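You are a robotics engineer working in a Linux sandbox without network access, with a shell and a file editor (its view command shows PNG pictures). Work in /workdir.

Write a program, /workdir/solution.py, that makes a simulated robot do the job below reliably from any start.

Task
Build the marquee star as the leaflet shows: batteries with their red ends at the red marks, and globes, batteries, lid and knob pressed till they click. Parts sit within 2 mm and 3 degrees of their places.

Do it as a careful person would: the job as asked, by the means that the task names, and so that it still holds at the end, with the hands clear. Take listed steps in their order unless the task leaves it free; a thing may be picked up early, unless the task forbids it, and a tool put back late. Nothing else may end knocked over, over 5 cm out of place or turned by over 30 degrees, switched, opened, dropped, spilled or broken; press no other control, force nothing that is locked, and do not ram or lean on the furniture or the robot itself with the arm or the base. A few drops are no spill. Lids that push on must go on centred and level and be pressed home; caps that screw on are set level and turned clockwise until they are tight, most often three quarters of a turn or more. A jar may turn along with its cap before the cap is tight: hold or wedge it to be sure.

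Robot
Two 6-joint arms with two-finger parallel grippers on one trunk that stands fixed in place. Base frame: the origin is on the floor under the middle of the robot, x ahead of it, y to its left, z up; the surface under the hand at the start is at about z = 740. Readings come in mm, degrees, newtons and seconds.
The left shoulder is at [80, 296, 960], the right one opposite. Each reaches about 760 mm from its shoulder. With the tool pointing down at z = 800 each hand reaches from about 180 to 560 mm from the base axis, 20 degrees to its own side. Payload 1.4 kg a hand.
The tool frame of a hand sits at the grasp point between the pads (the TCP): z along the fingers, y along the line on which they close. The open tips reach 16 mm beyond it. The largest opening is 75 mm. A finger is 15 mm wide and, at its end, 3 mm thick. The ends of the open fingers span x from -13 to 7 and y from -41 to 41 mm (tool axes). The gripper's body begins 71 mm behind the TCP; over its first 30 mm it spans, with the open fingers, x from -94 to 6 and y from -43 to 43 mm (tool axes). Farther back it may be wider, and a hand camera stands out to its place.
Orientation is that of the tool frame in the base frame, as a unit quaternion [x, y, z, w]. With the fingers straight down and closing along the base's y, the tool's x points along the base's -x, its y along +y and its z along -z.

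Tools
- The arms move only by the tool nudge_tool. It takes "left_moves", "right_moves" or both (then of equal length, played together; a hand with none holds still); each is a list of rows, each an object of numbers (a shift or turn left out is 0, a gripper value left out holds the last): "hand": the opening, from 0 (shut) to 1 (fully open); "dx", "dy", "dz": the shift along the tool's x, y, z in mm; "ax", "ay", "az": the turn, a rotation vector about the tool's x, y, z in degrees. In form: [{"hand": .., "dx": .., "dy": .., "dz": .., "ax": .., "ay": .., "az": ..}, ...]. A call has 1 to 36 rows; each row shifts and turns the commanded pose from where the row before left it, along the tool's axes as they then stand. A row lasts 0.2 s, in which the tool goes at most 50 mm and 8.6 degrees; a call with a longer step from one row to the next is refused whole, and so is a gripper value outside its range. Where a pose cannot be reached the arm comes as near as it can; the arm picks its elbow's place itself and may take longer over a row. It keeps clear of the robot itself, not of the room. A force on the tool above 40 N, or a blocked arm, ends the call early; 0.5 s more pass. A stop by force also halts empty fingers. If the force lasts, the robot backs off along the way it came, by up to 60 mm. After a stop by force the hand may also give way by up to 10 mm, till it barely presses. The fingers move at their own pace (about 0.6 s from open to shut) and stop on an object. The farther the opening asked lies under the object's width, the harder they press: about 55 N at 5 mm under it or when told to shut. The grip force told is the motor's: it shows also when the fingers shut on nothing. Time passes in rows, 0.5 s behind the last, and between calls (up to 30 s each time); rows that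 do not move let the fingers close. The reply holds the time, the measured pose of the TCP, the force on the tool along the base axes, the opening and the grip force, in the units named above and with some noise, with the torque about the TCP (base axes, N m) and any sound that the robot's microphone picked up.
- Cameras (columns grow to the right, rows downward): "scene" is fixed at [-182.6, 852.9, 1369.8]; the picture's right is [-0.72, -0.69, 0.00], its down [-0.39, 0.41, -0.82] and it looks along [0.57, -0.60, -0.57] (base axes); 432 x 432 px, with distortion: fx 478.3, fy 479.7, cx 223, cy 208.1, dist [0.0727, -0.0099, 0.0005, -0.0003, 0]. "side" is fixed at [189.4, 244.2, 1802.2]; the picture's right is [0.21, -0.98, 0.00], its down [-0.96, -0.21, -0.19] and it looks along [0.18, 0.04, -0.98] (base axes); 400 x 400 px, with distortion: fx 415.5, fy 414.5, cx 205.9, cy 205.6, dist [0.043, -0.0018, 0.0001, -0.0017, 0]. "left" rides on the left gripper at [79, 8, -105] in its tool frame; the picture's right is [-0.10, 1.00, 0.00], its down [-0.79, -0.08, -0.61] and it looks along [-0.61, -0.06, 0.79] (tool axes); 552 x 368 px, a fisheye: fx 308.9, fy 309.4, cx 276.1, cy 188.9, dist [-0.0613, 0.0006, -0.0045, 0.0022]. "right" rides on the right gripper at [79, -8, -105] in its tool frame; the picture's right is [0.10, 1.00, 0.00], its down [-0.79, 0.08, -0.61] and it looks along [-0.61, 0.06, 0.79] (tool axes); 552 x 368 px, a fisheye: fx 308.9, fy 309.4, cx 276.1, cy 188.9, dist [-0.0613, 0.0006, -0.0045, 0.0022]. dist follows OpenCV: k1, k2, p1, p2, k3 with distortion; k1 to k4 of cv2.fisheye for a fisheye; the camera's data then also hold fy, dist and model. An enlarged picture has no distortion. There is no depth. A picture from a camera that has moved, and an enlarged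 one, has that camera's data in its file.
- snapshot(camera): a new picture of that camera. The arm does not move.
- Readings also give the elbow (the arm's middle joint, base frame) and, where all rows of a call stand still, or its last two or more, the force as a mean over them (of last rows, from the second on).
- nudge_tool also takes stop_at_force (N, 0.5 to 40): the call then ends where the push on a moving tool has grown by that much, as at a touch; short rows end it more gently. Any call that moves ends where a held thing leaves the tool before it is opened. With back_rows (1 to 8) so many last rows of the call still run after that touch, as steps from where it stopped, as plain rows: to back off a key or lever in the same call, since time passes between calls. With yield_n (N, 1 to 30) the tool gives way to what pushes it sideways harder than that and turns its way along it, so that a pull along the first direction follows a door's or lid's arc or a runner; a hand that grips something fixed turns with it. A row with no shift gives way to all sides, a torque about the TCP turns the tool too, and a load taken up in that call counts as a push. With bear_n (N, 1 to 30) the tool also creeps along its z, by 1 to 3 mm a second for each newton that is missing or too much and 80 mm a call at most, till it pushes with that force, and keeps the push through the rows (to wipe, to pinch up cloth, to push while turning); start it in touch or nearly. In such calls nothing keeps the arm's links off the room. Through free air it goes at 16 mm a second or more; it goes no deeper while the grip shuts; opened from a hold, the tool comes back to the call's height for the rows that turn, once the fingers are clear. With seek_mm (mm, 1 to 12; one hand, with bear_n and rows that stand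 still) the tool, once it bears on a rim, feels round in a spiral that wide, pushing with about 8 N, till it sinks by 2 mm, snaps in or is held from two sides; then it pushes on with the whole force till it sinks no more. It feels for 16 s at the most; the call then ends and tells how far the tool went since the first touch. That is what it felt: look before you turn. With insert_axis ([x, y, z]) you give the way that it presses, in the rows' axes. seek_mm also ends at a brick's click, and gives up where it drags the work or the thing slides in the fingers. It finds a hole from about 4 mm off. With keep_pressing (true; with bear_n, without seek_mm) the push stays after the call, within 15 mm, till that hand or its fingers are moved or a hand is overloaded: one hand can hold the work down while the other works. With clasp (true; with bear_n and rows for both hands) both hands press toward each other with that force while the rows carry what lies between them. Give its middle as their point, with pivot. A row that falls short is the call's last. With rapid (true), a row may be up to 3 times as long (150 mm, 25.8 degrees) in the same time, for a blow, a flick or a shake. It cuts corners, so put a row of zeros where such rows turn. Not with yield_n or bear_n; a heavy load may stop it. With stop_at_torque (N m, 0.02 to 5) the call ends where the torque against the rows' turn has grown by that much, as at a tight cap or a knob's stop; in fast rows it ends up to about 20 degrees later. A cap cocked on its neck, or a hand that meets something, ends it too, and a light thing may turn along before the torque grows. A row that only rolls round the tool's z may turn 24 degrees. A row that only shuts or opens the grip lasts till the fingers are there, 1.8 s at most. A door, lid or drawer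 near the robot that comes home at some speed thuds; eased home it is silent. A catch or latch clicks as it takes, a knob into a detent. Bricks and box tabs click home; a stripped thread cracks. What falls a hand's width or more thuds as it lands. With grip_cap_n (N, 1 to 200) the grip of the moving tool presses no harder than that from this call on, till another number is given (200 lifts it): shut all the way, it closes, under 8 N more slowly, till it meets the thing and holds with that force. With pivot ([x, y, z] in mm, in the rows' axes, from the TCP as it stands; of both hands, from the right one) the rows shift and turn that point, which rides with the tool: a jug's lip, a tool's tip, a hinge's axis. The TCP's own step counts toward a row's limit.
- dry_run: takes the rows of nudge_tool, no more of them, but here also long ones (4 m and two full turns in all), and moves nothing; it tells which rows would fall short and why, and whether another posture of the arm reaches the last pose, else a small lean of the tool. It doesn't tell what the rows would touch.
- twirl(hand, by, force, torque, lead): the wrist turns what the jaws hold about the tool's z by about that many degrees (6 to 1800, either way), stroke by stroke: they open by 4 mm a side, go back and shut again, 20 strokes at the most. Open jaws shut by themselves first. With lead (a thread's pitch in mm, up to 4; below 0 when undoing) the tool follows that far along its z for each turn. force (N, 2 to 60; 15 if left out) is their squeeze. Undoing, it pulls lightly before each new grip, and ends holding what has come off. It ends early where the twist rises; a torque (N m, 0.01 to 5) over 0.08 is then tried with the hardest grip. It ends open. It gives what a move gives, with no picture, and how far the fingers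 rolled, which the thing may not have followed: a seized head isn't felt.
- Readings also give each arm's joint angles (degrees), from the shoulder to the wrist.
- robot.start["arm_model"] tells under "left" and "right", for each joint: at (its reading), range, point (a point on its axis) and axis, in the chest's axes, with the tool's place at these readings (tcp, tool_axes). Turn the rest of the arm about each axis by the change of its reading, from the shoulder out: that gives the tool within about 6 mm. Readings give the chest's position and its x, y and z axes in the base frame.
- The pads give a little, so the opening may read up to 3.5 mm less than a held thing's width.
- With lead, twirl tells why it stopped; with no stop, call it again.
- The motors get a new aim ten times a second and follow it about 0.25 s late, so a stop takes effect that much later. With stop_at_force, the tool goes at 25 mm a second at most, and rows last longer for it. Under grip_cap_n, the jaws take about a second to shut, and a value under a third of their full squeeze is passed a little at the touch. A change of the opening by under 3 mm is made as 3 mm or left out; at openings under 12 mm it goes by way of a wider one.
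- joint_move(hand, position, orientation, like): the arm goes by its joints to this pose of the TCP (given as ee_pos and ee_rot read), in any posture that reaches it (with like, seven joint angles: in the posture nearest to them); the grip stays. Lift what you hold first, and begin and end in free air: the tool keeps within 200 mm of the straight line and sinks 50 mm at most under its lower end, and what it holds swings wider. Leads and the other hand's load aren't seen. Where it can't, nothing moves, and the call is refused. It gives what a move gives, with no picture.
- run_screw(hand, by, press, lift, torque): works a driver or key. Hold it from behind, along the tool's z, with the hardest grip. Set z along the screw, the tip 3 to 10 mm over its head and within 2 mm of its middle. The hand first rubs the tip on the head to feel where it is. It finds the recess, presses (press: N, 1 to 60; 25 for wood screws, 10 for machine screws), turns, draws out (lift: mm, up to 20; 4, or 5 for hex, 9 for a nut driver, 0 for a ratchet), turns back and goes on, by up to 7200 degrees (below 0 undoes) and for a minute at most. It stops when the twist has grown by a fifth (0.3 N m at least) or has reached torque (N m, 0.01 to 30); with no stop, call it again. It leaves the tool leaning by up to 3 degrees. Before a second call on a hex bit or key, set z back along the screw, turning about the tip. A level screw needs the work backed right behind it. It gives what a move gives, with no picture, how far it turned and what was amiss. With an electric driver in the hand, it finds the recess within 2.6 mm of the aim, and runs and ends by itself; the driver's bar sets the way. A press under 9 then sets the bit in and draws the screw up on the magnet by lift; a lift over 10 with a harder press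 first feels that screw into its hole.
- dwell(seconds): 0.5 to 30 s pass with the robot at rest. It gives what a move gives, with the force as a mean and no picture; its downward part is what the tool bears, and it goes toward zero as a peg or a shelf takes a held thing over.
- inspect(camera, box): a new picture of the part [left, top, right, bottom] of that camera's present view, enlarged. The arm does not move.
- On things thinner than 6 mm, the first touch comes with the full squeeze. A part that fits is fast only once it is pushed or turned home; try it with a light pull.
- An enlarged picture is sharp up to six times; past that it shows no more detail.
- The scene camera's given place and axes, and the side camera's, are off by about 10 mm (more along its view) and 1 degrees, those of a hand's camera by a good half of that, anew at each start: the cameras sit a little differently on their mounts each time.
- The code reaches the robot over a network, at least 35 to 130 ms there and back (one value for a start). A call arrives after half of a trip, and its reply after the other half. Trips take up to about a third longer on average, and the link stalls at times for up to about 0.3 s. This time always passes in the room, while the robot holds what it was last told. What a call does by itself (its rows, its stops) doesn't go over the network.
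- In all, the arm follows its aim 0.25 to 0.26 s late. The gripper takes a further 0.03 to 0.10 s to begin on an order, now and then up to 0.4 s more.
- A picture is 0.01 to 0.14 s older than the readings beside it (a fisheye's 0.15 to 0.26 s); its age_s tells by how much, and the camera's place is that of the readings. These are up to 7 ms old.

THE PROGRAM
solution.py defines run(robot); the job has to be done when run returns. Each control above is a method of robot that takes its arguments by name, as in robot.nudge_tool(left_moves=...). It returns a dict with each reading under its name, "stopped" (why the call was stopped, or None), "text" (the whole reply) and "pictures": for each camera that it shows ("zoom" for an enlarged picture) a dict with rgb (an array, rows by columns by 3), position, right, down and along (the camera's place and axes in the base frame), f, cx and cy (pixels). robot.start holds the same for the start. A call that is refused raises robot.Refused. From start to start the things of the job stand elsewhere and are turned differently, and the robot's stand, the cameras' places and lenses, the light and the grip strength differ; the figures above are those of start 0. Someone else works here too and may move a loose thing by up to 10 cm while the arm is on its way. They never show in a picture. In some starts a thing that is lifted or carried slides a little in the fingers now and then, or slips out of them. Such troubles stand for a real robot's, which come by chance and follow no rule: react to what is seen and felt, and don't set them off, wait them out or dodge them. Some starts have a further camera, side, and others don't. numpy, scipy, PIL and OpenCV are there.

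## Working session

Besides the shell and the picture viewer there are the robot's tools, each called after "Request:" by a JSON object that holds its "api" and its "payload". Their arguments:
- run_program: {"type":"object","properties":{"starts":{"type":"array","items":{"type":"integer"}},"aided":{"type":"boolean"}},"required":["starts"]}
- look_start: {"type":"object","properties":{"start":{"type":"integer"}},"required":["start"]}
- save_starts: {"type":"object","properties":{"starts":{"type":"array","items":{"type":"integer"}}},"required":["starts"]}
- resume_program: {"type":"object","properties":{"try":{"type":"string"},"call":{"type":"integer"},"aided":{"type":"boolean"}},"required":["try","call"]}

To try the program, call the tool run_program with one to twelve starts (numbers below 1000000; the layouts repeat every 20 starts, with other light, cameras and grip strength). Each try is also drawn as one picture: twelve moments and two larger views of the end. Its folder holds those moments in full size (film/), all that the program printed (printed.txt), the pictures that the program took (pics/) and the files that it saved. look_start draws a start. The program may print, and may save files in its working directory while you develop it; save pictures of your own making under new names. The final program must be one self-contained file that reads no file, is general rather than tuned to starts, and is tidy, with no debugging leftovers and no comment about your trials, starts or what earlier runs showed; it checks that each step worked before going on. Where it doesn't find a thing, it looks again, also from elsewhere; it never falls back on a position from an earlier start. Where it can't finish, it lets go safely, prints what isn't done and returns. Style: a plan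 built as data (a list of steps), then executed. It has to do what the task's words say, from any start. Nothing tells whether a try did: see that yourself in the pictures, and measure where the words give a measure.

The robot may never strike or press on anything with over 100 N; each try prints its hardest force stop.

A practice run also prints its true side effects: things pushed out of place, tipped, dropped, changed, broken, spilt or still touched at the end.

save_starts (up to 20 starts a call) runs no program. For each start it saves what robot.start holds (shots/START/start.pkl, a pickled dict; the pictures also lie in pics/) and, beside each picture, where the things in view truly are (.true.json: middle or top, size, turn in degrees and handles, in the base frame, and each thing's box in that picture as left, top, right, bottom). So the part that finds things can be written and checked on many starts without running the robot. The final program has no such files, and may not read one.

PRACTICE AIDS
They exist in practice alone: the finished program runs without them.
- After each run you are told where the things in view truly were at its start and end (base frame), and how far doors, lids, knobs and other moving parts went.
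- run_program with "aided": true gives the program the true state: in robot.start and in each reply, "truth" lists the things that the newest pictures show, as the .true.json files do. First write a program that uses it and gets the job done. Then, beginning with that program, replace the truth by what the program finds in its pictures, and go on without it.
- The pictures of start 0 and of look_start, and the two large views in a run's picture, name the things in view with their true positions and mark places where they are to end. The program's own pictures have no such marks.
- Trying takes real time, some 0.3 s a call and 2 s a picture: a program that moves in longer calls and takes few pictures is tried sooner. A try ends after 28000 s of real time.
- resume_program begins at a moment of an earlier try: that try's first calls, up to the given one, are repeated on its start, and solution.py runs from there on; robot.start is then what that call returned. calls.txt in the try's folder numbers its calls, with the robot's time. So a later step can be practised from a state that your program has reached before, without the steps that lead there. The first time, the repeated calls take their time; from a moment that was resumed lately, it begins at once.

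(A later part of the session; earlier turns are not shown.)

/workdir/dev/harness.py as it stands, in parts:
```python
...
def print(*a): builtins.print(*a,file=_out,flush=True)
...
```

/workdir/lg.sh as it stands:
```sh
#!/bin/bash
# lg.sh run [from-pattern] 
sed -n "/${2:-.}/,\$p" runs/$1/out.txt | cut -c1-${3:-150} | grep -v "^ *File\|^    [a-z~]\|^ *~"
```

```bash
cd /workdir && ./lg.sh 027_start6 "DONE 6" 230 | grep -v "REPLY stops so far: [^/]*$" | sed -n '1,/DONE 7/p' | grep -v "seat share\|board share" | head -130
```

```text
 420 1091.0 DONE 6 white globe at the lower right
 421 1092.1 CHECKPOINT c7
 421 1092.1 LEG middle battery: left cost inf last True w 50.0 take [ 369.1  -167.44  756.83] z [ 0.58  0.1  -0.81] put [401.73  87.2  763.48] z [ 0.58  0.05 -0.81]
middle battery: no hand can get at the battery
 423 1092.1 confirm battery True share 0.87 length 99 hue 0.08 at [ 372.43 -159.33  760.31] [f146]
 423 1092.1 LEG middle battery: right cost 2.5 last True w 14.2 take [ 373.17 -164.94  771.46] z [-0.07  0.41 -0.91] put [409.22  82.75 765.12] z [-0.04  0.41 -0.91]
 426 1110.2 sight battery share 0.97 length 115 off [-2.21 -0.96 -2.15  0.14 -0.82  0.66] at [ 370.99 -157.77  757.97] axis [-0.01  0.    1.  ] error 2.1 hue 0.07 [f147]
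 426 1110.2 take changes by [-2.21  0.92  0.93 -0.14  0.82 -0.66] cost 4.1
 427 1113.8    settle 0 [-0.27  0.51  0.88] turn 0.23
 428 1115.5 gripped width 12.8 for 14.2 miss [-0.12  0.3   0.54] force [ 0.38 -0.45  0.59]
 429 1118.1 lifted width 12.8 force [ 0.4 -0.5 -1.5]
 432 1122.6 held battery share 0.99 length 70 off [-1.15 -0.21  0.14 -0.08 -0.    0.1 ] in tool [-0.24  0.16 13.43] [f149]
 432 1122.6 put changes by [-2.58  2.29 -0.85 -0.23  0.03 -0.09] cost 3.8 miss [ 3.41 -2.64 39.51] turn 0.6 lead [-0.55 -0.6   0.  ]
 433 1126.6    settle 0 [-0.63  1.6  -0.39] turn 0.25
 434 1129.4    settle 1 [-1.57 -2.23 -2.54] turn 0.67
 435 1132.2    settle 2 [0.26 1.39 0.28] turn 0.23
 436 1135.0    settle 3 [ 0.04 -0.25 -1.79] turn 0.32
 437 1135.0 held battery share 0.98 length 61 off [-0.07  0.    0.    0.05 -0.03 -0.02] in tool [-0.31  0.16 13.45] [f151]
 437 1135.0 put changes by [-0.08  0.29  0.01  0.   -0.01  0.05] cost 3.8 miss [ 0.33 -0.31 10.68] turn 0.3 lead [-0.55 -0.6   0.  ]
 438 1136.7 down miss [-0.07 -1.15  7.89] force [1.  0.2 1.7]
 443 1143.7 check battery share 0.72 length 99 off [ 1.01  1.53  4.39  0.24 -0.74  6.72] [f154]
 444 1147.7    settle 0 [-0.01  0.42  1.82] turn 0.22
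 446 1151.1 press 8: clicks 0 z 767.0 force [-2.28 -2.48 11.09] width 0.0
 447 1152.8 press 13: clicks 0 z 765.4 force [-0.25 -0.37 18.49] width 0.0
 448 1154.6 press 18: clicks 0 z 763.3 force [-2.38 -2.23 24.28] width 0.0
 449 1156.5 REPLY stops so far: 1 / stopped in row 6 (right hand): the arm was blocked (hand on something outside); the commanded pose is now the measured one
middle battery: stopped in row 6 (right hand): the arm was blocked (hand on something outside); the commanded pose is now the measured one
 451 1161.0 LEG middle battery: left cost 0.8 last True w 14.2 take [407.85  89.58 770.65] z [-0.   -0.01 -1.  ] put [406.27  90.29 766.28] z [-0.01  0.   -1.  ]
 454 1173.0 sight battery share 0.30 length 122 off [ 7.94 -5.    1.74  0.23  0.43 -4.29] at [404.61  80.63 760.  ] axis [-0.  0.  1.] error 0.0 hue 0.09 [f155]
middle battery: the battery is not where it was
 456 1173.0 confirm battery True share 0.88 length 137 hue 0.11 at [407.32  81.8  759.36] [f156]
 456 1173.0 LEG middle battery: left cost inf last True w 50.0 take [ 414.53 -158.79  756.84] z [ 0.57  0.1  -0.81] put [399.23  89.62 763.54] z [ 0.58  0.06 -0.81]
middle battery: no hand can get at the battery
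 459 1192.6 look from right [ 417.69 -173.53  851.1 ] for ['battery']
 461 1192.6 confirm battery True share 0.95 length 138 hue 0.09 at [ 414.11 -152.3   760.51] [f157]
 461 1192.6 LEG middle battery: left cost 5.4 last True w 14.2 take [ 413.03 -146.12  770.9 ] z [ 0.09 -0.49 -0.86] put [405.67  96.51 764.61] z [ 0.04 -0.5  -0.87]
 464 1210.6 sight battery share 0.90 length 113 off [-0.55 -0.31  0.42  0.16  1.1  -0.1 ] at [ 413.79 -151.81  760.51] axis [ 0.   -0.02  1.  ] error -0.4 hue 0.10 [f158]
 464 1210.6 take changes by [ 0.24 -0.33 -0.28 -0.09  1.1   0.17] cost 6.0
 465 1214.1    settle 0 [ 0.96 -0.16 -0.14] turn 0.21
 466 1215.9 gripped width 12.8 for 14.2 miss [ 0.09 -0.09 -0.66] force [-2.35  3.1   1.31]
 467 1218.4 lifted width 12.8 force [ 0.7  0.4 -1.3]
 470 1222.9 held battery share 0.83 length 62 off [ 0.26  0.11  0.16  0.5  -0.38  0.02] in tool [-0.08  0.07 12.2 ] [f160]
 470 1222.9 put changes by [-3.55  0.87  1.45  0.26  0.14 -0.05] cost 5.1 miss [-1.59  3.34 37.26] turn 0.2 lead [-0.27  0.16  0.  ]
 471 1226.7    settle 0 [ 6.32 -2.09  4.8 ] turn 1.19
 472 1229.3    settle 1 [ 6.86 -0.02  4.06] turn 1.50
 473 1231.9    settle 2 [4.6  0.18 4.5 ] turn 1.01
 474 1234.5    settle 3 [ 4.48 -0.28  4.25] turn 0.76
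 475 1237.1    settle 4 [ 3.96 -0.25  4.2 ] turn 0.65
 476 1237.1 held battery share 0.83 length 53 off [0.08 0.02 0.12 0.05 0.48 0.05] in tool [-0.21  0.09 12.14] [f162]
 476 1237.1 put changes by [ 0.75 -2.09  0.61  0.17 -0.52  0.15] cost 5.8 miss [ 6.11 -0.24 17.51] turn 0.8 lead [-0.27  0.16  0.  ]
 477 1240.1    settle 0 [ 6.1  -0.42  4.85] turn 0.89
 478 1242.7    settle 1 [ 5.95 -0.6   4.31] turn 1.05
 479 1245.2    settle 2 [ 5.87 -0.88  4.19] turn 1.33
 480 1247.8    settle 3 [ 4.96 -0.89  4.19] turn 1.17
 481 1250.6    settle 4 [ 5.03 -1.2   4.11] turn 1.28
middle battery: the hand does not get to its place
 484 1261.9    settle 0 [ 0.12 -0.42 -0.74] turn 0.20
 485 1263.5    touch 5.9 force [0.  0.  2.2]
 486 1265.0    touch 0.3 force [-0.9  0.5  3.6]
 486 1265.0 set down miss [ 0.29 -0.59  0.06] force [-0.9  0.5  3.6]
 488 1269.6 LEG middle battery: right cost 7.3 last False w 50.0 take [ 414.22 -152.72  772.1 ] z [ 0.    0.02 -1.  ] put [402.  -38.  759.1] z [ 0.  0. -1.]
 491 1282.2 sight battery share 0.96 length 132 off [-0.03  1.02 -0.48 -0.02 -1.71 -0.12] at [ 415.25 -152.24  759.63] axis [-0.01  0.01  1.  ] error 0.5 hue 0.08 [f164]
 491 1282.2 take changes by [-1.03  0.4   0.01  1.71  0.02  0.12] cost 3.1
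 492 1285.8    settle 0 [ 0.83  0.52 -0.27] turn 0.47
 493 1287.6 gripped width 49.3 for 50.0 miss [ 0.86  0.58 -0.49] force [ 0.98 -0.17  1.87]
 494 1290.2 lifted width 49.3 force [-0.1 -0.3 -1.3]
 496 1295.4 held battery share 0.91 length 120 off [ 0.03  0.55 -1.13  0.28  0.43  0.72] in tool [ 0.36 -0.13 12.86] [f165]
 496 1295.4 set-down changes by [-0.45  0.12 -0.86 -0.03  0.37  0.65] costs [3.05 3.05 3.04 3.03] tilt 0
 497 1298.7    settle 0 [-0.88 -0.7  -1.35] turn 0.12
 498 1300.3    touch 6.7 force [-0.8 -1.3  3.3]
 499 1301.9    touch 0.3 force [ 0.8 -0.5  4.1]
 499 1301.9 set down miss [-0.71 -0.32 -1.36] force [ 0.8 -0.5  4.1]
 501 1307.0 LEG middle battery: left cost 3.6 last True w 14.2 take [399.03 -39.64 759.32] z [ 0.18  0.11 -0.98] put [405.86  83.96 766.11] z [-0.03  0.2  -0.98]
 504 1320.4 sight battery share 0.88 length 137 off [ 0.42  1.96  0.8  -0.16  0.32 -0.65] at [401.92 -40.23 747.89] axis [-0.   -0.01  1.  ] error -0.8 hue 0.14 [f166]
 504 1320.4 take changes by [-0.48  1.97 -0.09  0.02  0.32  0.67] cost 3.7
 505 1323.9    settle 0 [ 0.79  0.   -0.96] turn 0.24
 506 1325.7 gripped width 12.8 for 14.2 miss [ 1.21 -0.38 -1.42] force [ 0.51 -0.45  1.67]
 507 1328.3 lifted width 12.8 force [ 0.6  1.  -1.9]
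 510 1333.5 held battery share 0.20 length 67 off [ 1.44  0.98 -0.4   0.83 10.22  5.32] in tool [-1.96  0.95 11.51] [f168]
 510 1333.5 slipped? share 0.56 length 66 off [ -4.42  -4.04  -3.04  -1.31 -14.73  -5.95] [f169]
 510 1333.5 put changes by [ 3.37 -4.8   0.8  -0.21  0.67  0.58] cost inf miss [ 6.27 -3.09 39.5 ] turn 1.1 lead [-0.29  0.18  0.  ]
 511 1337.5    settle 0 [ 2.63 -0.98  8.41] turn 0.90
 512 1340.1    settle 1 [ 2.92 -0.58  7.43] turn 0.52
 513 1342.7    settle 2 [ 4.2  -0.15  6.76] turn 1.13
 514 1345.3    settle 3 [4.55 0.76 5.75] turn 1.12
 515 1348.0    settle 4 [6.5  1.19 3.7 ] turn 1.40
middle battery: the hand does not get to its place
 518 1359.2    settle 0 [-0.72  0.91 -2.57] turn 0.36
 519 1360.8    touch 4.1 force [-0.2  1.5  3. ]
 520 1362.4    touch -0.2 force [-1.5  1.   3.7]
 520 1362.4 set down miss [-0.07  0.39  0.49] force [-1.5  1.   3.7]
 522 1367.4 LEG middle battery: left cost 7.5 last True w 14.2 take [403.52 -40.01 759.55] z [-0.08 -0.05 -1.  ] put [400.82  90.03 767.25] z [-0.  -0.1 -1. ]
 524 1372.2 sight battery share 0.86 length 128 off [ 2.52  0.64 -0.9   0.3   0.07  0.07] at [400.65 -42.37 746.17] axis [-0.01 -0.    1.  ] error 0.9 hue 0.15 [f171]
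 524 1372.2 take changes by [-2.51  0.57  0.23 -0.31  0.07 -0.04] cost 3.8
 525 1375.7    settle 0 [-1.75  0.64 -0.8 ] turn 0.32
 526 1378.7    settle 1 [-0.03 -0.66 -0.56] turn 0.40
 527 1380.5 gripped width 12.8 for 14.2 miss [-1.02  0.59 -0.79] force [-1.25  2.05  1.84]
 528 1383.0 lifted width 12.8 force [ 0.7  0.1 -1.5]
 531 1388.1 held battery share 0.70 length 62 off [-1.22  0.19  1.84  0.38  0.55 -0.09] in tool [1.32 0.13 9.95] [f173]
 531 1388.1 put changes by [-2.41 -0.31  3.35 -0.25 -0.72 -0.31] cost inf miss [ 0.59  2.19 41.14] turn 1.1 lead [-0.26  0.16  0.  ]
 532 1392.0    settle 0 [-1.15  1.1   7.75] turn 0.20
 533 1394.6    settle 1 [ 0.28 -0.46  8.3 ] turn 0.40
 534 1397.2    settle 2 [-0.43  0.31  7.26] turn 0.48
 535 1399.8    settle 3 [-1.35  0.66  6.72] turn 0.34
 536 1402.3    settle 4 [-2.08  0.84  5.41] turn 0.43
 537 1402.3 held battery share 0.49 length 67 off [-0.2   0.09  0.    0.02 -0.59  1.73] in tool [1.52 0.22 9.93] [f175]
 537 1402.3 slipped? share 0.51 length 59 off [-1.52  0.   -1.13 -1.48 10.28  0.9 ] [f176]
 537 1402.3 put changes by [ 0.27 -0.29  1.11  0.03 -0.13  0.02] cost inf miss [-1.77  0.76 19.04] turn 0.5 lead [-0.26  0.16  0.  ]
 538 1405.8    settle 0 [-2.56  1.35  5.25] turn 0.81
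 539 1406.6 REPLY stops so far: 2, the hardest at 40 N / stopped in row 2 (left hand): the force on the tool passed its limit at 40 N (the readings are from after the stop); the commanded pose is now the measured one
middle battery: stopped in row 2 (left hand): the force on the tool passed its limit at 40 N (the readings are from after the stop); the commanded pose is now the measured one
 542 1417.6    settle 0 [-0.1   0.28  0.38] turn 0.26
 543 1419.2    touch 7.0 force [-0.9  0.8  1.3]
 544 1420.8    touch 0.5 force [-0.5 -0.2  3.7]
 544 1420.8 set down miss [-0.32  0.67 -0.12] force [-0.5 -0.2  3.7]
 546 1425.1 LEG middle battery: left cost inf last True w 50.0 take [ 459.93 -150.24  756.88] z [ 0.57  0.09 -0.81] put [393.73  86.87 762.73] z [ 0.58  0.05 -0.81]
middle battery: no hand can get at the battery
 548 1425.1 confirm battery True share 0.96 length 119 hue 0.06 at [ 458.22 -147.58  761.26] [f178]
 548 1425.1 LEG middle battery: left cost inf last True w 50.0 take [400.66  80.64 763.66] z [ 0.59 -0.16 -0.8 ] put [393.73  86.87 762.73] z [ 0.58  0.05 -0.81]
middle battery: no hand can get at the battery
 550 1425.1 confirm battery False share 0.59 length 122 hue 0.04 at [394.17  77.45 758.87] [f179]
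 551 1425.1 confirm battery False share 0.56 length 136 hue 0.03 at [413.04  75.65 764.02] [f180]
 552 1425.1 confirm battery False share 0.59 length 119 hue 0.11 at [398.16  65.63 763.89] [f181]
 553 1446.4 look from left [406.2   11.63 843.67] for ['battery']
 555 1446.4 confirm battery True share 0.80 length 78 hue 0.04 at [385.87  81.57 749.8 ] [f182]
 555 1446.4 LEG middle battery: left cost 3.9 last True w 50.0 take [399.83 -39.47 759.03] z [ 0.07 -0.08 -0.99] put [399.52  87.32 764.93] z [ 0.1   0.01 -0.99]
 557 1459.5 sight battery share 0.84 length 136 off [ 0.03 -0.73  0.83 -0.12 -1.07  0.5 ] at [400.32 -39.83 747.93] axis [-0.01 -0.    1.  ] error -0.8 hue 0.15 [f183]
 557 1459.5 take changes by [ 0.71  0.17 -0.08  1.01  0.12 -0.61] cost 4.4
 558 1463.0    settle 0 [-1.34  0.32 -1.79] turn 0.22
 559 1464.8 gripped width 49.3 for 50.0 miss [-1.78 -0.17 -1.78] force [ 0.36 -0.54  2.6 ]
```

```bash
cd /workdir && cat mont.py; cat > tb.py <<'EOF'
import pickle,sys,numpy as np
L=[x for x in pickle.load(open(f'runs/{sys.argv[1]}/log.pkl','rb')) if x[0]!='fit']; a,b=int(sys.argv[2]),int(sys.argv[3]); last=None
for n,(name,kw,r) in enumerate(L,1):
    if a<=n<=b and r.get('truth'):
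        s=' | '.join(f"{t['name'].split()[-1][:4]} {t['centre']} y{t['yaw']:.0f} t{t['tilt']:.0f}" for t in r['truth'] if any(k in t['name'] for k in sys.argv[4:]))
        if s!=last: print(n,s)
        last=s
EOF
cat > fm.py <<'EOF'
import sys,cv2,numpy as np
from mont import mont
ims=[cv2.imread(f'runs/{sys.argv[1]}/f{int(n):03d}.jpg') for n in sys.argv[2:]]
W=520; ims=[cv2.resize(i,(W,int(W*i.shape[0]/i.shape[1]))) for i in ims]; H=max(i.shape[0] for i in ims)
ims=[np.pad(i,((0,H-i.shape[0]),(0,0),(0,0))) for i in ims]; c=3 if len(ims)>4 else 2
while len(ims)%c: ims.append(0*ims[0])
cv2.imwrite('v/a.png',np.vstack([np.hstack(ims[i:i+c]) for i in range(0,len(ims),c)]))
EOF
python3 tb.py 027_start6 425 580 battery backboard | cut -c1-250; python3 fm.py 027_start6 151 153 154 155 156 162
```

```text
import sys, cv2, numpy as np
def mont(files, out, cols, w=None, labels=None):
    ims=[cv2.imread(f) if isinstance(f,str) else f for f in files]
    if w: ims=[cv2.resize(i,(w,int(i.shape[0]*w/i.shape[1])),interpolation=cv2.INTER_AREA if w<i.shape[1] else cv2.INTER_CUBIC) for i in ims]
    H=max(i.shape[0] for i in ims); W=max(i.shape[1] for i in ims)
    rows=(len(ims)+cols-1)//cols
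    M=np.zeros((rows*H,cols*W,3),np.uint8)
    for k,i in enumerate(ims):
        r,c=divmod(k,cols); M[r*H:r*H+i.shape[0],c*W:c*W+i.shape[1]]=i
        lab=labels[k] if labels else (files[k].split('/')[-1][:-4] if isinstance(files[k],str) else str(k))
        cv2.putText(M,lab,(c*W+3,r*H+14),cv2.FONT_HERSHEY_SIMPLEX,0.5,(0,255,255),1,cv2.LINE_AA)
    cv2.imwrite(out,M)
if __name__=='__main__':
    mont(sys.argv[4:],sys.argv[1],int(sys.argv[2]),int(sys.argv[3]) or None)
425 back [511.0, 84.0, 751.0] y-85 t0 | batt [373.0, -160.0, 760.0] y-79 t11 | batt [416.0, -151.0, 760.0] y-79 t11 | batt [459.0, -149.0, 760.0] y-80 t11 | lid [406.0, -263.0, 755.0] y87 t0
428 back [511.0, 84.0, 751.0] y-85 t0 | batt [373.0, -160.0, 760.0] y-79 t13 | batt [416.0, -151.0, 760.0] y-79 t11 | batt [459.0, -149.0, 760.0] y-80 t11 | lid [406.0, -263.0, 755.0] y87 t0
429 back [511.0, 84.0, 751.0] y-85 t0 | batt [372.0, -160.0, 799.0] y-79 t13 | batt [416.0, -151.0, 760.0] y-79 t11 | batt [459.0, -149.0, 760.0] y-80 t11 | lid [406.0, -263.0, 755.0] y87 t0
430 back [511.0, 84.0, 751.0] y-85 t0 | batt [412.0, 84.0, 795.0] y-85 t13 | batt [416.0, -151.0, 760.0] y-79 t11 | batt [459.0, -149.0, 760.0] y-80 t11 | lid [406.0, -263.0, 755.0] y87 t0
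433 back [511.0, 84.0, 751.0] y-85 t0 | batt [408.0, 88.0, 767.0] y-85 t14 | batt [416.0, -151.0, 760.0] y-79 t11 | batt [459.0, -149.0, 760.0] y-80 t11 | lid [406.0, -263.0, 755.0] y87 t0
434 back [511.0, 84.0, 751.0] y-85 t0 | batt [407.0, 84.0, 765.0] y-85 t14 | batt [416.0, -151.0, 760.0] y-79 t11 | batt [459.0, -149.0, 760.0] y-80 t11 | lid [406.0, -263.0, 755.0] y87 t0
435 back [511.0, 84.0, 751.0] y-85 t0 | batt [409.0, 88.0, 768.0] y-85 t14 | batt [416.0, -151.0, 760.0] y-79 t11 | batt [459.0, -149.0, 760.0] y-80 t11 | lid [406.0, -263.0, 755.0] y87 t0
436 back [511.0, 84.0, 751.0] y-85 t0 | batt [409.0, 86.0, 766.0] y-85 t14 | batt [416.0, -151.0, 760.0] y-79 t11 | batt [459.0, -149.0, 760.0] y-80 t11 | lid [406.0, -263.0, 755.0] y87 t0
438 back [511.0, 84.0, 751.0] y-85 t0 | batt [408.0, 85.0, 763.0] y-85 t14 | batt [416.0, -151.0, 760.0] y-79 t11 | batt [459.0, -149.0, 760.0] y-80 t11 | lid [406.0, -263.0, 755.0] y87 t0
439 back [511.0, 83.0, 751.0] y-84 t0 | batt [411.0, 83.0, 759.0] y-79 t16 | batt [416.0, -151.0, 760.0] y-79 t11 | batt [459.0, -149.0, 760.0] y-80 t11 | lid [406.0, -263.0, 755.0] y87 t0
446 back [511.0, 83.0, 751.0] y-84 t0 | batt [411.0, 83.0, 759.0] y-79 t15 | batt [416.0, -151.0, 760.0] y-79 t11 | batt [459.0, -149.0, 760.0] y-80 t11 | lid [406.0, -263.0, 755.0] y87 t0
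449 back [511.0, 83.0, 751.0] y-84 t0 | batt [411.0, 83.0, 759.0] y-79 t16 | batt [416.0, -151.0, 760.0] y-79 t11 | batt [459.0, -149.0, 760.0] y-80 t11 | lid [406.0, -263.0, 755.0] y87 t0
451 back [511.0, 83.0, 751.0] y-84 t0 | batt [407.0, 82.0, 759.0] y-91 t20 | batt [416.0, -151.0, 760.0] y-79 t11 | batt [459.0, -149.0, 760.0] y-80 t11 | lid [406.0, -263.0, 755.0] y87 t0
466 back [511.0, 83.0, 751.0] y-84 t0 | batt [407.0, 82.0, 759.0] y-91 t20 | batt [416.0, -152.0, 760.0] y-79 t11 | batt [460.0, -149.0, 760.0] y-80 t11 | lid [406.0, -263.0, 755.0] y87 t0
467 back [511.0, 83.0, 751.0] y-84 t0 | batt [407.0, 82.0, 759.0] y-91 t20 | batt [415.0, -151.0, 792.0] y-79 t11 | batt [460.0, -149.0, 760.0] y-80 t11 | lid [406.0, -263.0, 755.0] y87 t0
468 back [511.0, 83.0, 751.0] y-84 t0 | batt [407.0, 82.0, 759.0] y-91 t20 | batt [407.0, 91.0, 792.0] y-85 t12 | batt [460.0, -149.0, 760.0] y-80 t11 | lid [406.0, -263.0, 755.0] y87 t0
471 back [511.0, 83.0, 751.0] y-84 t0 | batt [407.0, 82.0, 759.0] y-91 t17 | batt [415.0, 85.0, 772.0] y-84 t11 | batt [460.0, -149.0, 760.0] y-80 t11 | lid [406.0, -263.0, 755.0] y87 t0
472 back [511.0, 83.0, 751.0] y-85 t0 | batt [408.0, 82.0, 759.0] y-90 t16 | batt [416.0, 88.0, 772.0] y-84 t10 | batt [460.0, -149.0, 760.0] y-80 t11 | lid [406.0, -263.0, 755.0] y87 t0
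473 back [510.0, 83.0, 751.0] y-85 t0 | batt [407.0, 83.0, 759.0] y-91 t15 | batt [414.0, 88.0, 772.0] y-84 t11 | batt [460.0, -149.0, 760.0] y-80 t11 | lid [406.0, -263.0, 755.0] y87 t0
474 back [510.0, 83.0, 751.0] y-85 t0 | batt [406.0, 83.0, 759.0] y-91 t15 | batt [414.0, 88.0, 772.0] y-84 t11 | batt [460.0, -149.0, 760.0] y-80 t11 | lid [406.0, -263.0, 755.0] y87 t0
475 back [510.0, 83.0, 751.0] y-85 t0 | batt [406.0, 83.0, 759.0] y-91 t16 | batt [413.0, 88.0, 772.0] y-84 t11 | batt [460.0, -149.0, 760.0] y-80 t11 | lid [406.0, -263.0, 755.0] y87 t0
477 back [510.0, 83.0, 751.0] y-85 t0 | batt [406.0, 83.0, 759.0] y-91 t16 | batt [413.0, 88.0, 772.0] y-85 t11 | batt [460.0, -149.0, 760.0] y-80 t11 | lid [406.0, -263.0, 755.0] y87 t0
478 back [510.0, 83.0, 751.0] y-85 t0 | batt [406.0, 83.0, 759.0] y-91 t17 | batt [414.0, 88.0, 772.0] y-84 t11 | batt [460.0, -149.0, 760.0] y-80 t11 | lid [406.0, -263.0, 755.0] y87 t0
479 back [510.0, 83.0, 751.0] y-85 t0 | batt [406.0, 83.0, 759.0] y-91 t18 | batt [414.0, 87.0, 772.0] y-84 t11 | batt [460.0, -149.0, 760.0] y-80 t11 | lid [406.0, -263.0, 755.0] y87 t0
480 back [509.0, 83.0, 751.0] y-85 t0 | batt [406.0, 83.0, 759.0] y-91 t17 | batt [413.0, 88.0, 772.0] y-84 t11 | batt [460.0, -149.0, 760.0] y-80 t11 | lid [406.0, -263.0, 755.0] y87 t0
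481 back [509.0, 83.0, 751.0] y-85 t0 | batt [406.0, 83.0, 759.0] y-91 t17 | batt [413.0, 87.0, 772.0] y-85 t10 | batt [460.0, -149.0, 760.0] y-80 t11 | lid [406.0, -263.0, 755.0] y87 t0
482 back [504.0, 82.0, 751.0] y-85 t0 | batt [400.0, 83.0, 759.0] y-91 t25 | batt [383.0, 94.0, 782.0] y-86 t16 | batt [460.0, -149.0, 760.0] y-80 t11 | lid [406.0, -263.0, 755.0] y87 t0
483 back [504.0, 82.0, 751.0] y-85 t0 | batt [400.0, 83.0, 759.0] y-91 t25 | batt [381.0, -147.0, 767.0] y-80 t16 | batt [460.0, -149.0, 760.0] y-80 t11 | lid [406.0, -263.0, 755.0] y87 t0
484 back [504.0, 82.0, 751.0] y-85 t0 | batt [400.0, 83.0, 759.0] y-91 t25 | batt [416.0, -152.0, 766.0] y-79 t11 | batt [460.0, -149.0, 760.0] y-80 t11 | lid [406.0, -263.0, 755.0] y87 t0
485 back [504.0, 82.0, 751.0] y-85 t0 | batt [400.0, 83.0, 759.0] y-91 t25 | batt [416.0, -152.0, 760.0] y-79 t11 | batt [460.0, -149.0, 760.0] y-80 t11 | lid [406.0, -263.0, 755.0] y87 t0
486 back [504.0, 82.0, 751.0] y-85 t0 | batt [400.0, 83.0, 759.0] y-91 t25 | batt [417.0, -152.0, 760.0] y-79 t11 | batt [460.0, -149.0, 760.0] y-80 t11 | lid [406.0, -263.0, 755.0] y87 t0
494 back [504.0, 82.0, 751.0] y-85 t0 | batt [400.0, 83.0, 759.0] y-91 t25 | batt [416.0, -152.0, 796.0] y-79 t11 | batt [460.0, -149.0, 760.0] y-80 t11 | lid [406.0, -263.0, 755.0] y87 t0
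495 back [504.0, 82.0, 751.0] y-85 t0 | batt [400.0, 83.0, 759.0] y-91 t25 | batt [403.0, -39.0, 786.0] y-150 t11 | batt [460.0, -149.0, 760.0] y-80 t11 | lid [406.0, -263.0, 755.0] y87 t0
497 back [504.0, 82.0, 751.0] y-85 t0 | batt [400.0, 83.0, 759.0] y-91 t25 | batt [403.0, -40.0, 754.0] y-150 t12 | batt [460.0, -149.0, 760.0] y-80 t11 | lid [406.0, -263.0, 755.0] y87 t0
498 back [504.0, 82.0, 751.0] y-85 t0 | batt [400.0, 83.0, 759.0] y-91 t25 | batt [403.0, -40.0, 747.0] y-150 t12 | batt [460.0, -149.0, 760.0] y-80 t11 | lid [406.0, -263.0, 755.0] y87 t0
500 back [504.0, 82.0, 751.0] y-85 t0 | batt [400.0, 83.0, 759.0] y-91 t25 | batt [402.0, -40.0, 747.0] y-150 t11 | batt [460.0, -149.0, 760.0] y-80 t11 | lid [406.0, -263.0, 755.0] y87 t0
506 back [504.0, 82.0, 751.0] y-85 t0 | batt [400.0, 83.0, 759.0] y-91 t25 | batt [403.0, -41.0, 747.0] y-150 t10 | batt [460.0, -149.0, 760.0] y-80 t11 | lid [406.0, -263.0, 755.0] y87 t0
507 back [504.0, 82.0, 751.0] y-85 t0 | batt [400.0, 83.0, 759.0] y-91 t25 | batt [402.0, -40.0, 783.0] y-150 t10 | batt [460.0, -149.0, 760.0] y-80 t11 | lid [406.0, -263.0, 755.0] y87 t0
508 back [504.0, 82.0, 751.0] y-85 t0 | batt [400.0, 83.0, 759.0] y-91 t25 | batt [408.0, 85.0, 794.0] y-85 t10 | batt [460.0, -149.0, 760.0] y-80 t11 | lid [406.0, -263.0, 755.0] y87 t0
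511 back [504.0, 82.0, 751.0] y-85 t0 | batt [401.0, 83.0, 759.0] y-89 t35 | batt [404.0, 87.0, 776.0] y-86 t9 | batt [460.0, -149.0, 760.0] y-80 t11 | lid [406.0, -263.0, 755.0] y87 t0
512 back [504.0, 82.0, 751.0] y-85 t0 | batt [401.0, 83.0, 759.0] y-89 t35 | batt [404.0, 88.0, 775.0] y-85 t10 | batt [460.0, -149.0, 760.0] y-80 t11 | lid [406.0, -263.0, 755.0] y87 t0
513 back [504.0, 82.0, 751.0] y-85 t0 | batt [401.0, 84.0, 759.0] y-89 t36 | batt [406.0, 89.0, 775.0] y-85 t9 | batt [460.0, -149.0, 760.0] y-80 t11 | lid [406.0, -263.0, 755.0] y87 t0
514 back [504.0, 82.0, 751.0] y-85 t0 | batt [401.0, 84.0, 759.0] y-89 t38 | batt [406.0, 89.0, 775.0] y-85 t9 | batt [460.0, -149.0, 760.0] y-80 t11 | lid [406.0, -263.0, 755.0] y87 t0
515 back [504.0, 82.0, 751.0] y-85 t0 | batt [401.0, 84.0, 759.0] y-89 t56 | batt [409.0, 90.0, 773.0] y-85 t9 | batt [460.0, -149.0, 760.0] y-80 t11 | lid [406.0, -263.0, 755.0] y87 t0
516 back [503.0, 82.0, 751.0] y-85 t0 | batt [400.0, 84.0, 759.0] y-90 t57 | batt [397.0, 90.0, 790.0] y-85 t12 | batt [460.0, -149.0, 760.0] y-80 t11 | lid [406.0, -263.0, 755.0] y87 t0
517 back [503.0, 82.0, 751.0] y-85 t0 | batt [407.0, 63.0, 763.0] y-109 t77 | batt [392.0, -41.0, 769.0] y-150 t11 | batt [460.0, -149.0, 760.0] y-80 t11 | lid [406.0, -263.0, 755.0] y87 t0
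518 back [503.0, 82.0, 751.0] y-85 t0 | batt [407.0, 63.0, 763.0] y-109 t77 | batt [403.0, -40.0, 751.0] y-150 t10 | batt [460.0, -149.0, 760.0] y-80 t11 | lid [406.0, -263.0, 755.0] y87 t0
519 back [503.0, 82.0, 751.0] y-85 t0 | batt [407.0, 63.0, 763.0] y-109 t77 | batt [403.0, -41.0, 747.0] y-150 t10 | batt [460.0, -149.0, 760.0] y-80 t11 | lid [406.0, -263.0, 755.0] y87 t0
521 back [503.0, 82.0, 751.0] y-85 t0 | batt [407.0, 63.0, 763.0] y-109 t77 | batt [403.0, -41.0, 747.0] y-150 t11 | batt [460.0, -149.0, 760.0] y-80 t11 | lid [406.0, -263.0, 755.0] y87 t0
527 back [503.0, 82.0, 751.0] y-85 t0 | batt [407.0, 63.0, 763.0] y-109 t77 | batt [403.0, -41.0, 747.0] y-150 t14 | batt [460.0, -149.0, 760.0] y-80 t11 | lid [406.0, -263.0, 755.0] y87 t0
528 back [503.0, 82.0, 751.0] y-85 t0 | batt [407.0, 63.0, 763.0] y-109 t77 | batt [401.0, -39.0, 781.0] y-151 t15 | batt [460.0, -149.0, 760.0] y-80 t11 | lid [406.0, -263.0, 755.0] y87 t0
529 back [503.0, 82.0, 751.0] y-85 t0 | batt [407.0, 63.0, 763.0] y-109 t77 | batt [402.0, 90.0, 795.0] y-86 t15 | batt [460.0, -149.0, 760.0] y-80 t11 | lid [406.0, -263.0, 755.0] y87 t0
532 back [503.0, 82.0, 751.0] y-85 t0 | batt [407.0, 63.0, 763.0] y-109 t77 | batt [400.0, 89.0, 775.0] y-85 t15 | batt [460.0, -149.0, 760.0] y-80 t11 | lid [406.0, -263.0, 755.0] y87 t0
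533 back [503.0, 82.0, 751.0] y-85 t0 | batt [407.0, 63.0, 763.0] y-109 t79 | batt [401.0, 87.0, 775.0] y-85 t15 | batt [460.0, -149.0, 760.0] y-80 t11 | lid [406.0, -263.0, 755.0] y87 t0
534 back [504.0, 82.0, 751.0] y-85 t0 | batt [407.0, 63.0, 763.0] y-109 t77 | batt [401.0, 88.0, 775.0] y-85 t14 | batt [460.0, -149.0, 760.0] y-80 t11 | lid [406.0, -263.0, 755.0] y87 t0
535 back [504.0, 82.0, 751.0] y-85 t0 | batt [407.0, 63.0, 763.0] y-109 t77 | batt [400.0, 88.0, 774.0] y-85 t14 | batt [460.0, -149.0, 760.0] y-80 t11 | lid [406.0, -263.0, 755.0] y87 t0
536 back [504.0, 82.0, 751.0] y-85 t0 | batt [407.0, 63.0, 763.0] y-109 t76 | batt [399.0, 88.0, 773.0] y-85 t13 | batt [460.0, -149.0, 760.0] y-80 t11 | lid [406.0, -263.0, 755.0] y87 t0
538 back [504.0, 82.0, 751.0] y-85 t0 | batt [408.0, 63.0, 763.0] y-109 t76 | batt [398.0, 89.0, 772.0] y-85 t13 | batt [460.0, -149.0, 760.0] y-80 t11 | lid [406.0, -263.0, 755.0] y87 t0
539 back [504.0, 82.0, 751.0] y-85 t0 | batt [451.0, 46.0, 752.0] y-112 t76 | batt [399.0, 89.0, 762.0] y-85 t13 | batt [460.0, -149.0, 760.0] y-80 t11 | lid [406.0, -263.0, 755.0] y87 t0
540 back [504.0, 82.0, 751.0] y-85 t0 | batt [448.0, 47.0, 752.0] y-112 t51 | batt [398.0, 89.0, 798.0] y-85 t13 | batt [460.0, -149.0, 760.0] y-80 t11 | lid [406.0, -263.0, 755.0] y87 t0
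541 back [504.0, 82.0, 751.0] y-85 t0 | batt [448.0, 47.0, 752.0] y-112 t51 | batt [402.0, -41.0, 786.0] y-150 t11 | batt [460.0, -149.0, 760.0] y-80 t11 | lid [406.0, -263.0, 755.0] y87 t0
542 back [504.0, 82.0, 751.0] y-85 t0 | batt [448.0, 47.0, 752.0] y-112 t51 | batt [402.0, -40.0, 755.0] y-150 t12 | batt [460.0, -149.0, 760.0] y-80 t11 | lid [406.0, -263.0, 755.0] y87 t0
543 back [504.0, 82.0, 751.0] y-85 t0 | batt [448.0, 47.0, 752.0] y-112 t51 | batt [402.0, -40.0, 749.0] y-150 t12 | batt [460.0, -149.0, 760.0] y-80 t11 | lid [406.0, -263.0, 755.0] y87 t0
545 back [504.0, 82.0, 751.0] y-85 t0 | batt [448.0, 47.0, 752.0] y-112 t51 | batt [402.0, -40.0, 747.0] y-150 t11 | batt [460.0, -149.0, 760.0] y-80 t11 | lid [406.0, -263.0, 755.0] y87 t0
559 back [504.0, 82.0, 751.0] y-85 t0 | batt [448.0, 47.0, 752.0] y-112 t51 | batt [400.0, -41.0, 747.0] y-150 t11 | batt [460.0, -149.0, 760.0] y-80 t11 | lid [406.0, -263.0, 755.0] y87 t0
560 back [504.0, 82.0, 751.0] y-85 t0 | batt [448.0, 47.0, 752.0] y-112 t51 | batt [399.0, -40.0, 782.0] y-150 t12 | batt [460.0, -149.0, 760.0] y-80 t11 | lid [406.0, -263.0, 755.0] y87 t0
561 back [504.0, 82.0, 751.0] y-85 t0 | batt [448.0, 47.0, 752.0] y-112 t51 | batt [402.0, 88.0, 793.0] y-85 t11 | batt [460.0, -149.0, 760.0] y-80 t11 | lid [406.0, -263.0, 755.0] y87 t0
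564 back [504.0, 82.0, 751.0] y-85 t0 | batt [448.0, 47.0, 752.0] y-112 t51 | batt [402.0, 87.0, 766.0] y-85 t10 | batt [460.0, -149.0, 760.0] y-80 t11 | lid [406.0, -263.0, 755.0] y87 t0
566 back [504.0, 82.0, 751.0] y-85 t0 | batt [448.0, 47.0, 752.0] y-112 t51 | batt [402.0, 88.0, 767.0] y-85 t10 | batt [460.0, -149.0, 760.0] y-80 t11 | lid [406.0, -263.0, 755.0] y87 t0
568 back [504.0, 82.0, 751.0] y-85 t0 | batt [448.0, 47.0, 752.0] y-112 t51 | batt [401.0, 88.0, 763.0] y-85 t10 | batt [460.0, -149.0, 760.0] y-80 t11 | lid [406.0, -263.0, 755.0] y87 t0
569 back [504.0, 82.0, 751.0] y-85 t0 | batt [448.0, 47.0, 752.0] y-113 t51 | batt [401.0, 88.0, 760.0] y-85 t10 | batt [460.0, -149.0, 760.0] y-80 t11 | lid [406.0, -263.0, 755.0] y87 t0
575 back [504.0, 82.0, 751.0] y-85 t0 | batt [448.0, 47.0, 752.0] y-113 t51 | batt [401.0, 88.0, 760.0] y-85 t8 | batt [460.0, -149.0, 760.0] y-80 t11 | lid [406.0, -263.0, 755.0] y87 t0
576 back [504.0, 82.0, 751.0] y-85 t0 | batt [448.0, 47.0, 752.0] y-113 t51 | batt [401.0, 88.0, 754.0] y-85 t17 | batt [460.0, -149.0, 760.0] y-80 t11 | lid [406.0, -263.0, 755.0] y87 t0
577 back [504.0, 82.0, 751.0] y-85 t0 | batt [448.0, 47.0, 752.0] y-113 t51 | batt [401.0, 88.0, 754.0] y-85 t19 | batt [460.0, -149.0, 760.0] y-80 t11 | lid [406.0, -263.0, 755.0] y87 t0
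578 back [504.0, 82.0, 751.0] y-85 t0 | batt [448.0, 47.0, 752.0] y-113 t51 | batt [401.0, 88.0, 754.0] y-85 t18 | batt [460.0, -149.0, 760.0] y-80 t11 | lid [406.0, -263.0, 755.0] y87 t0
```

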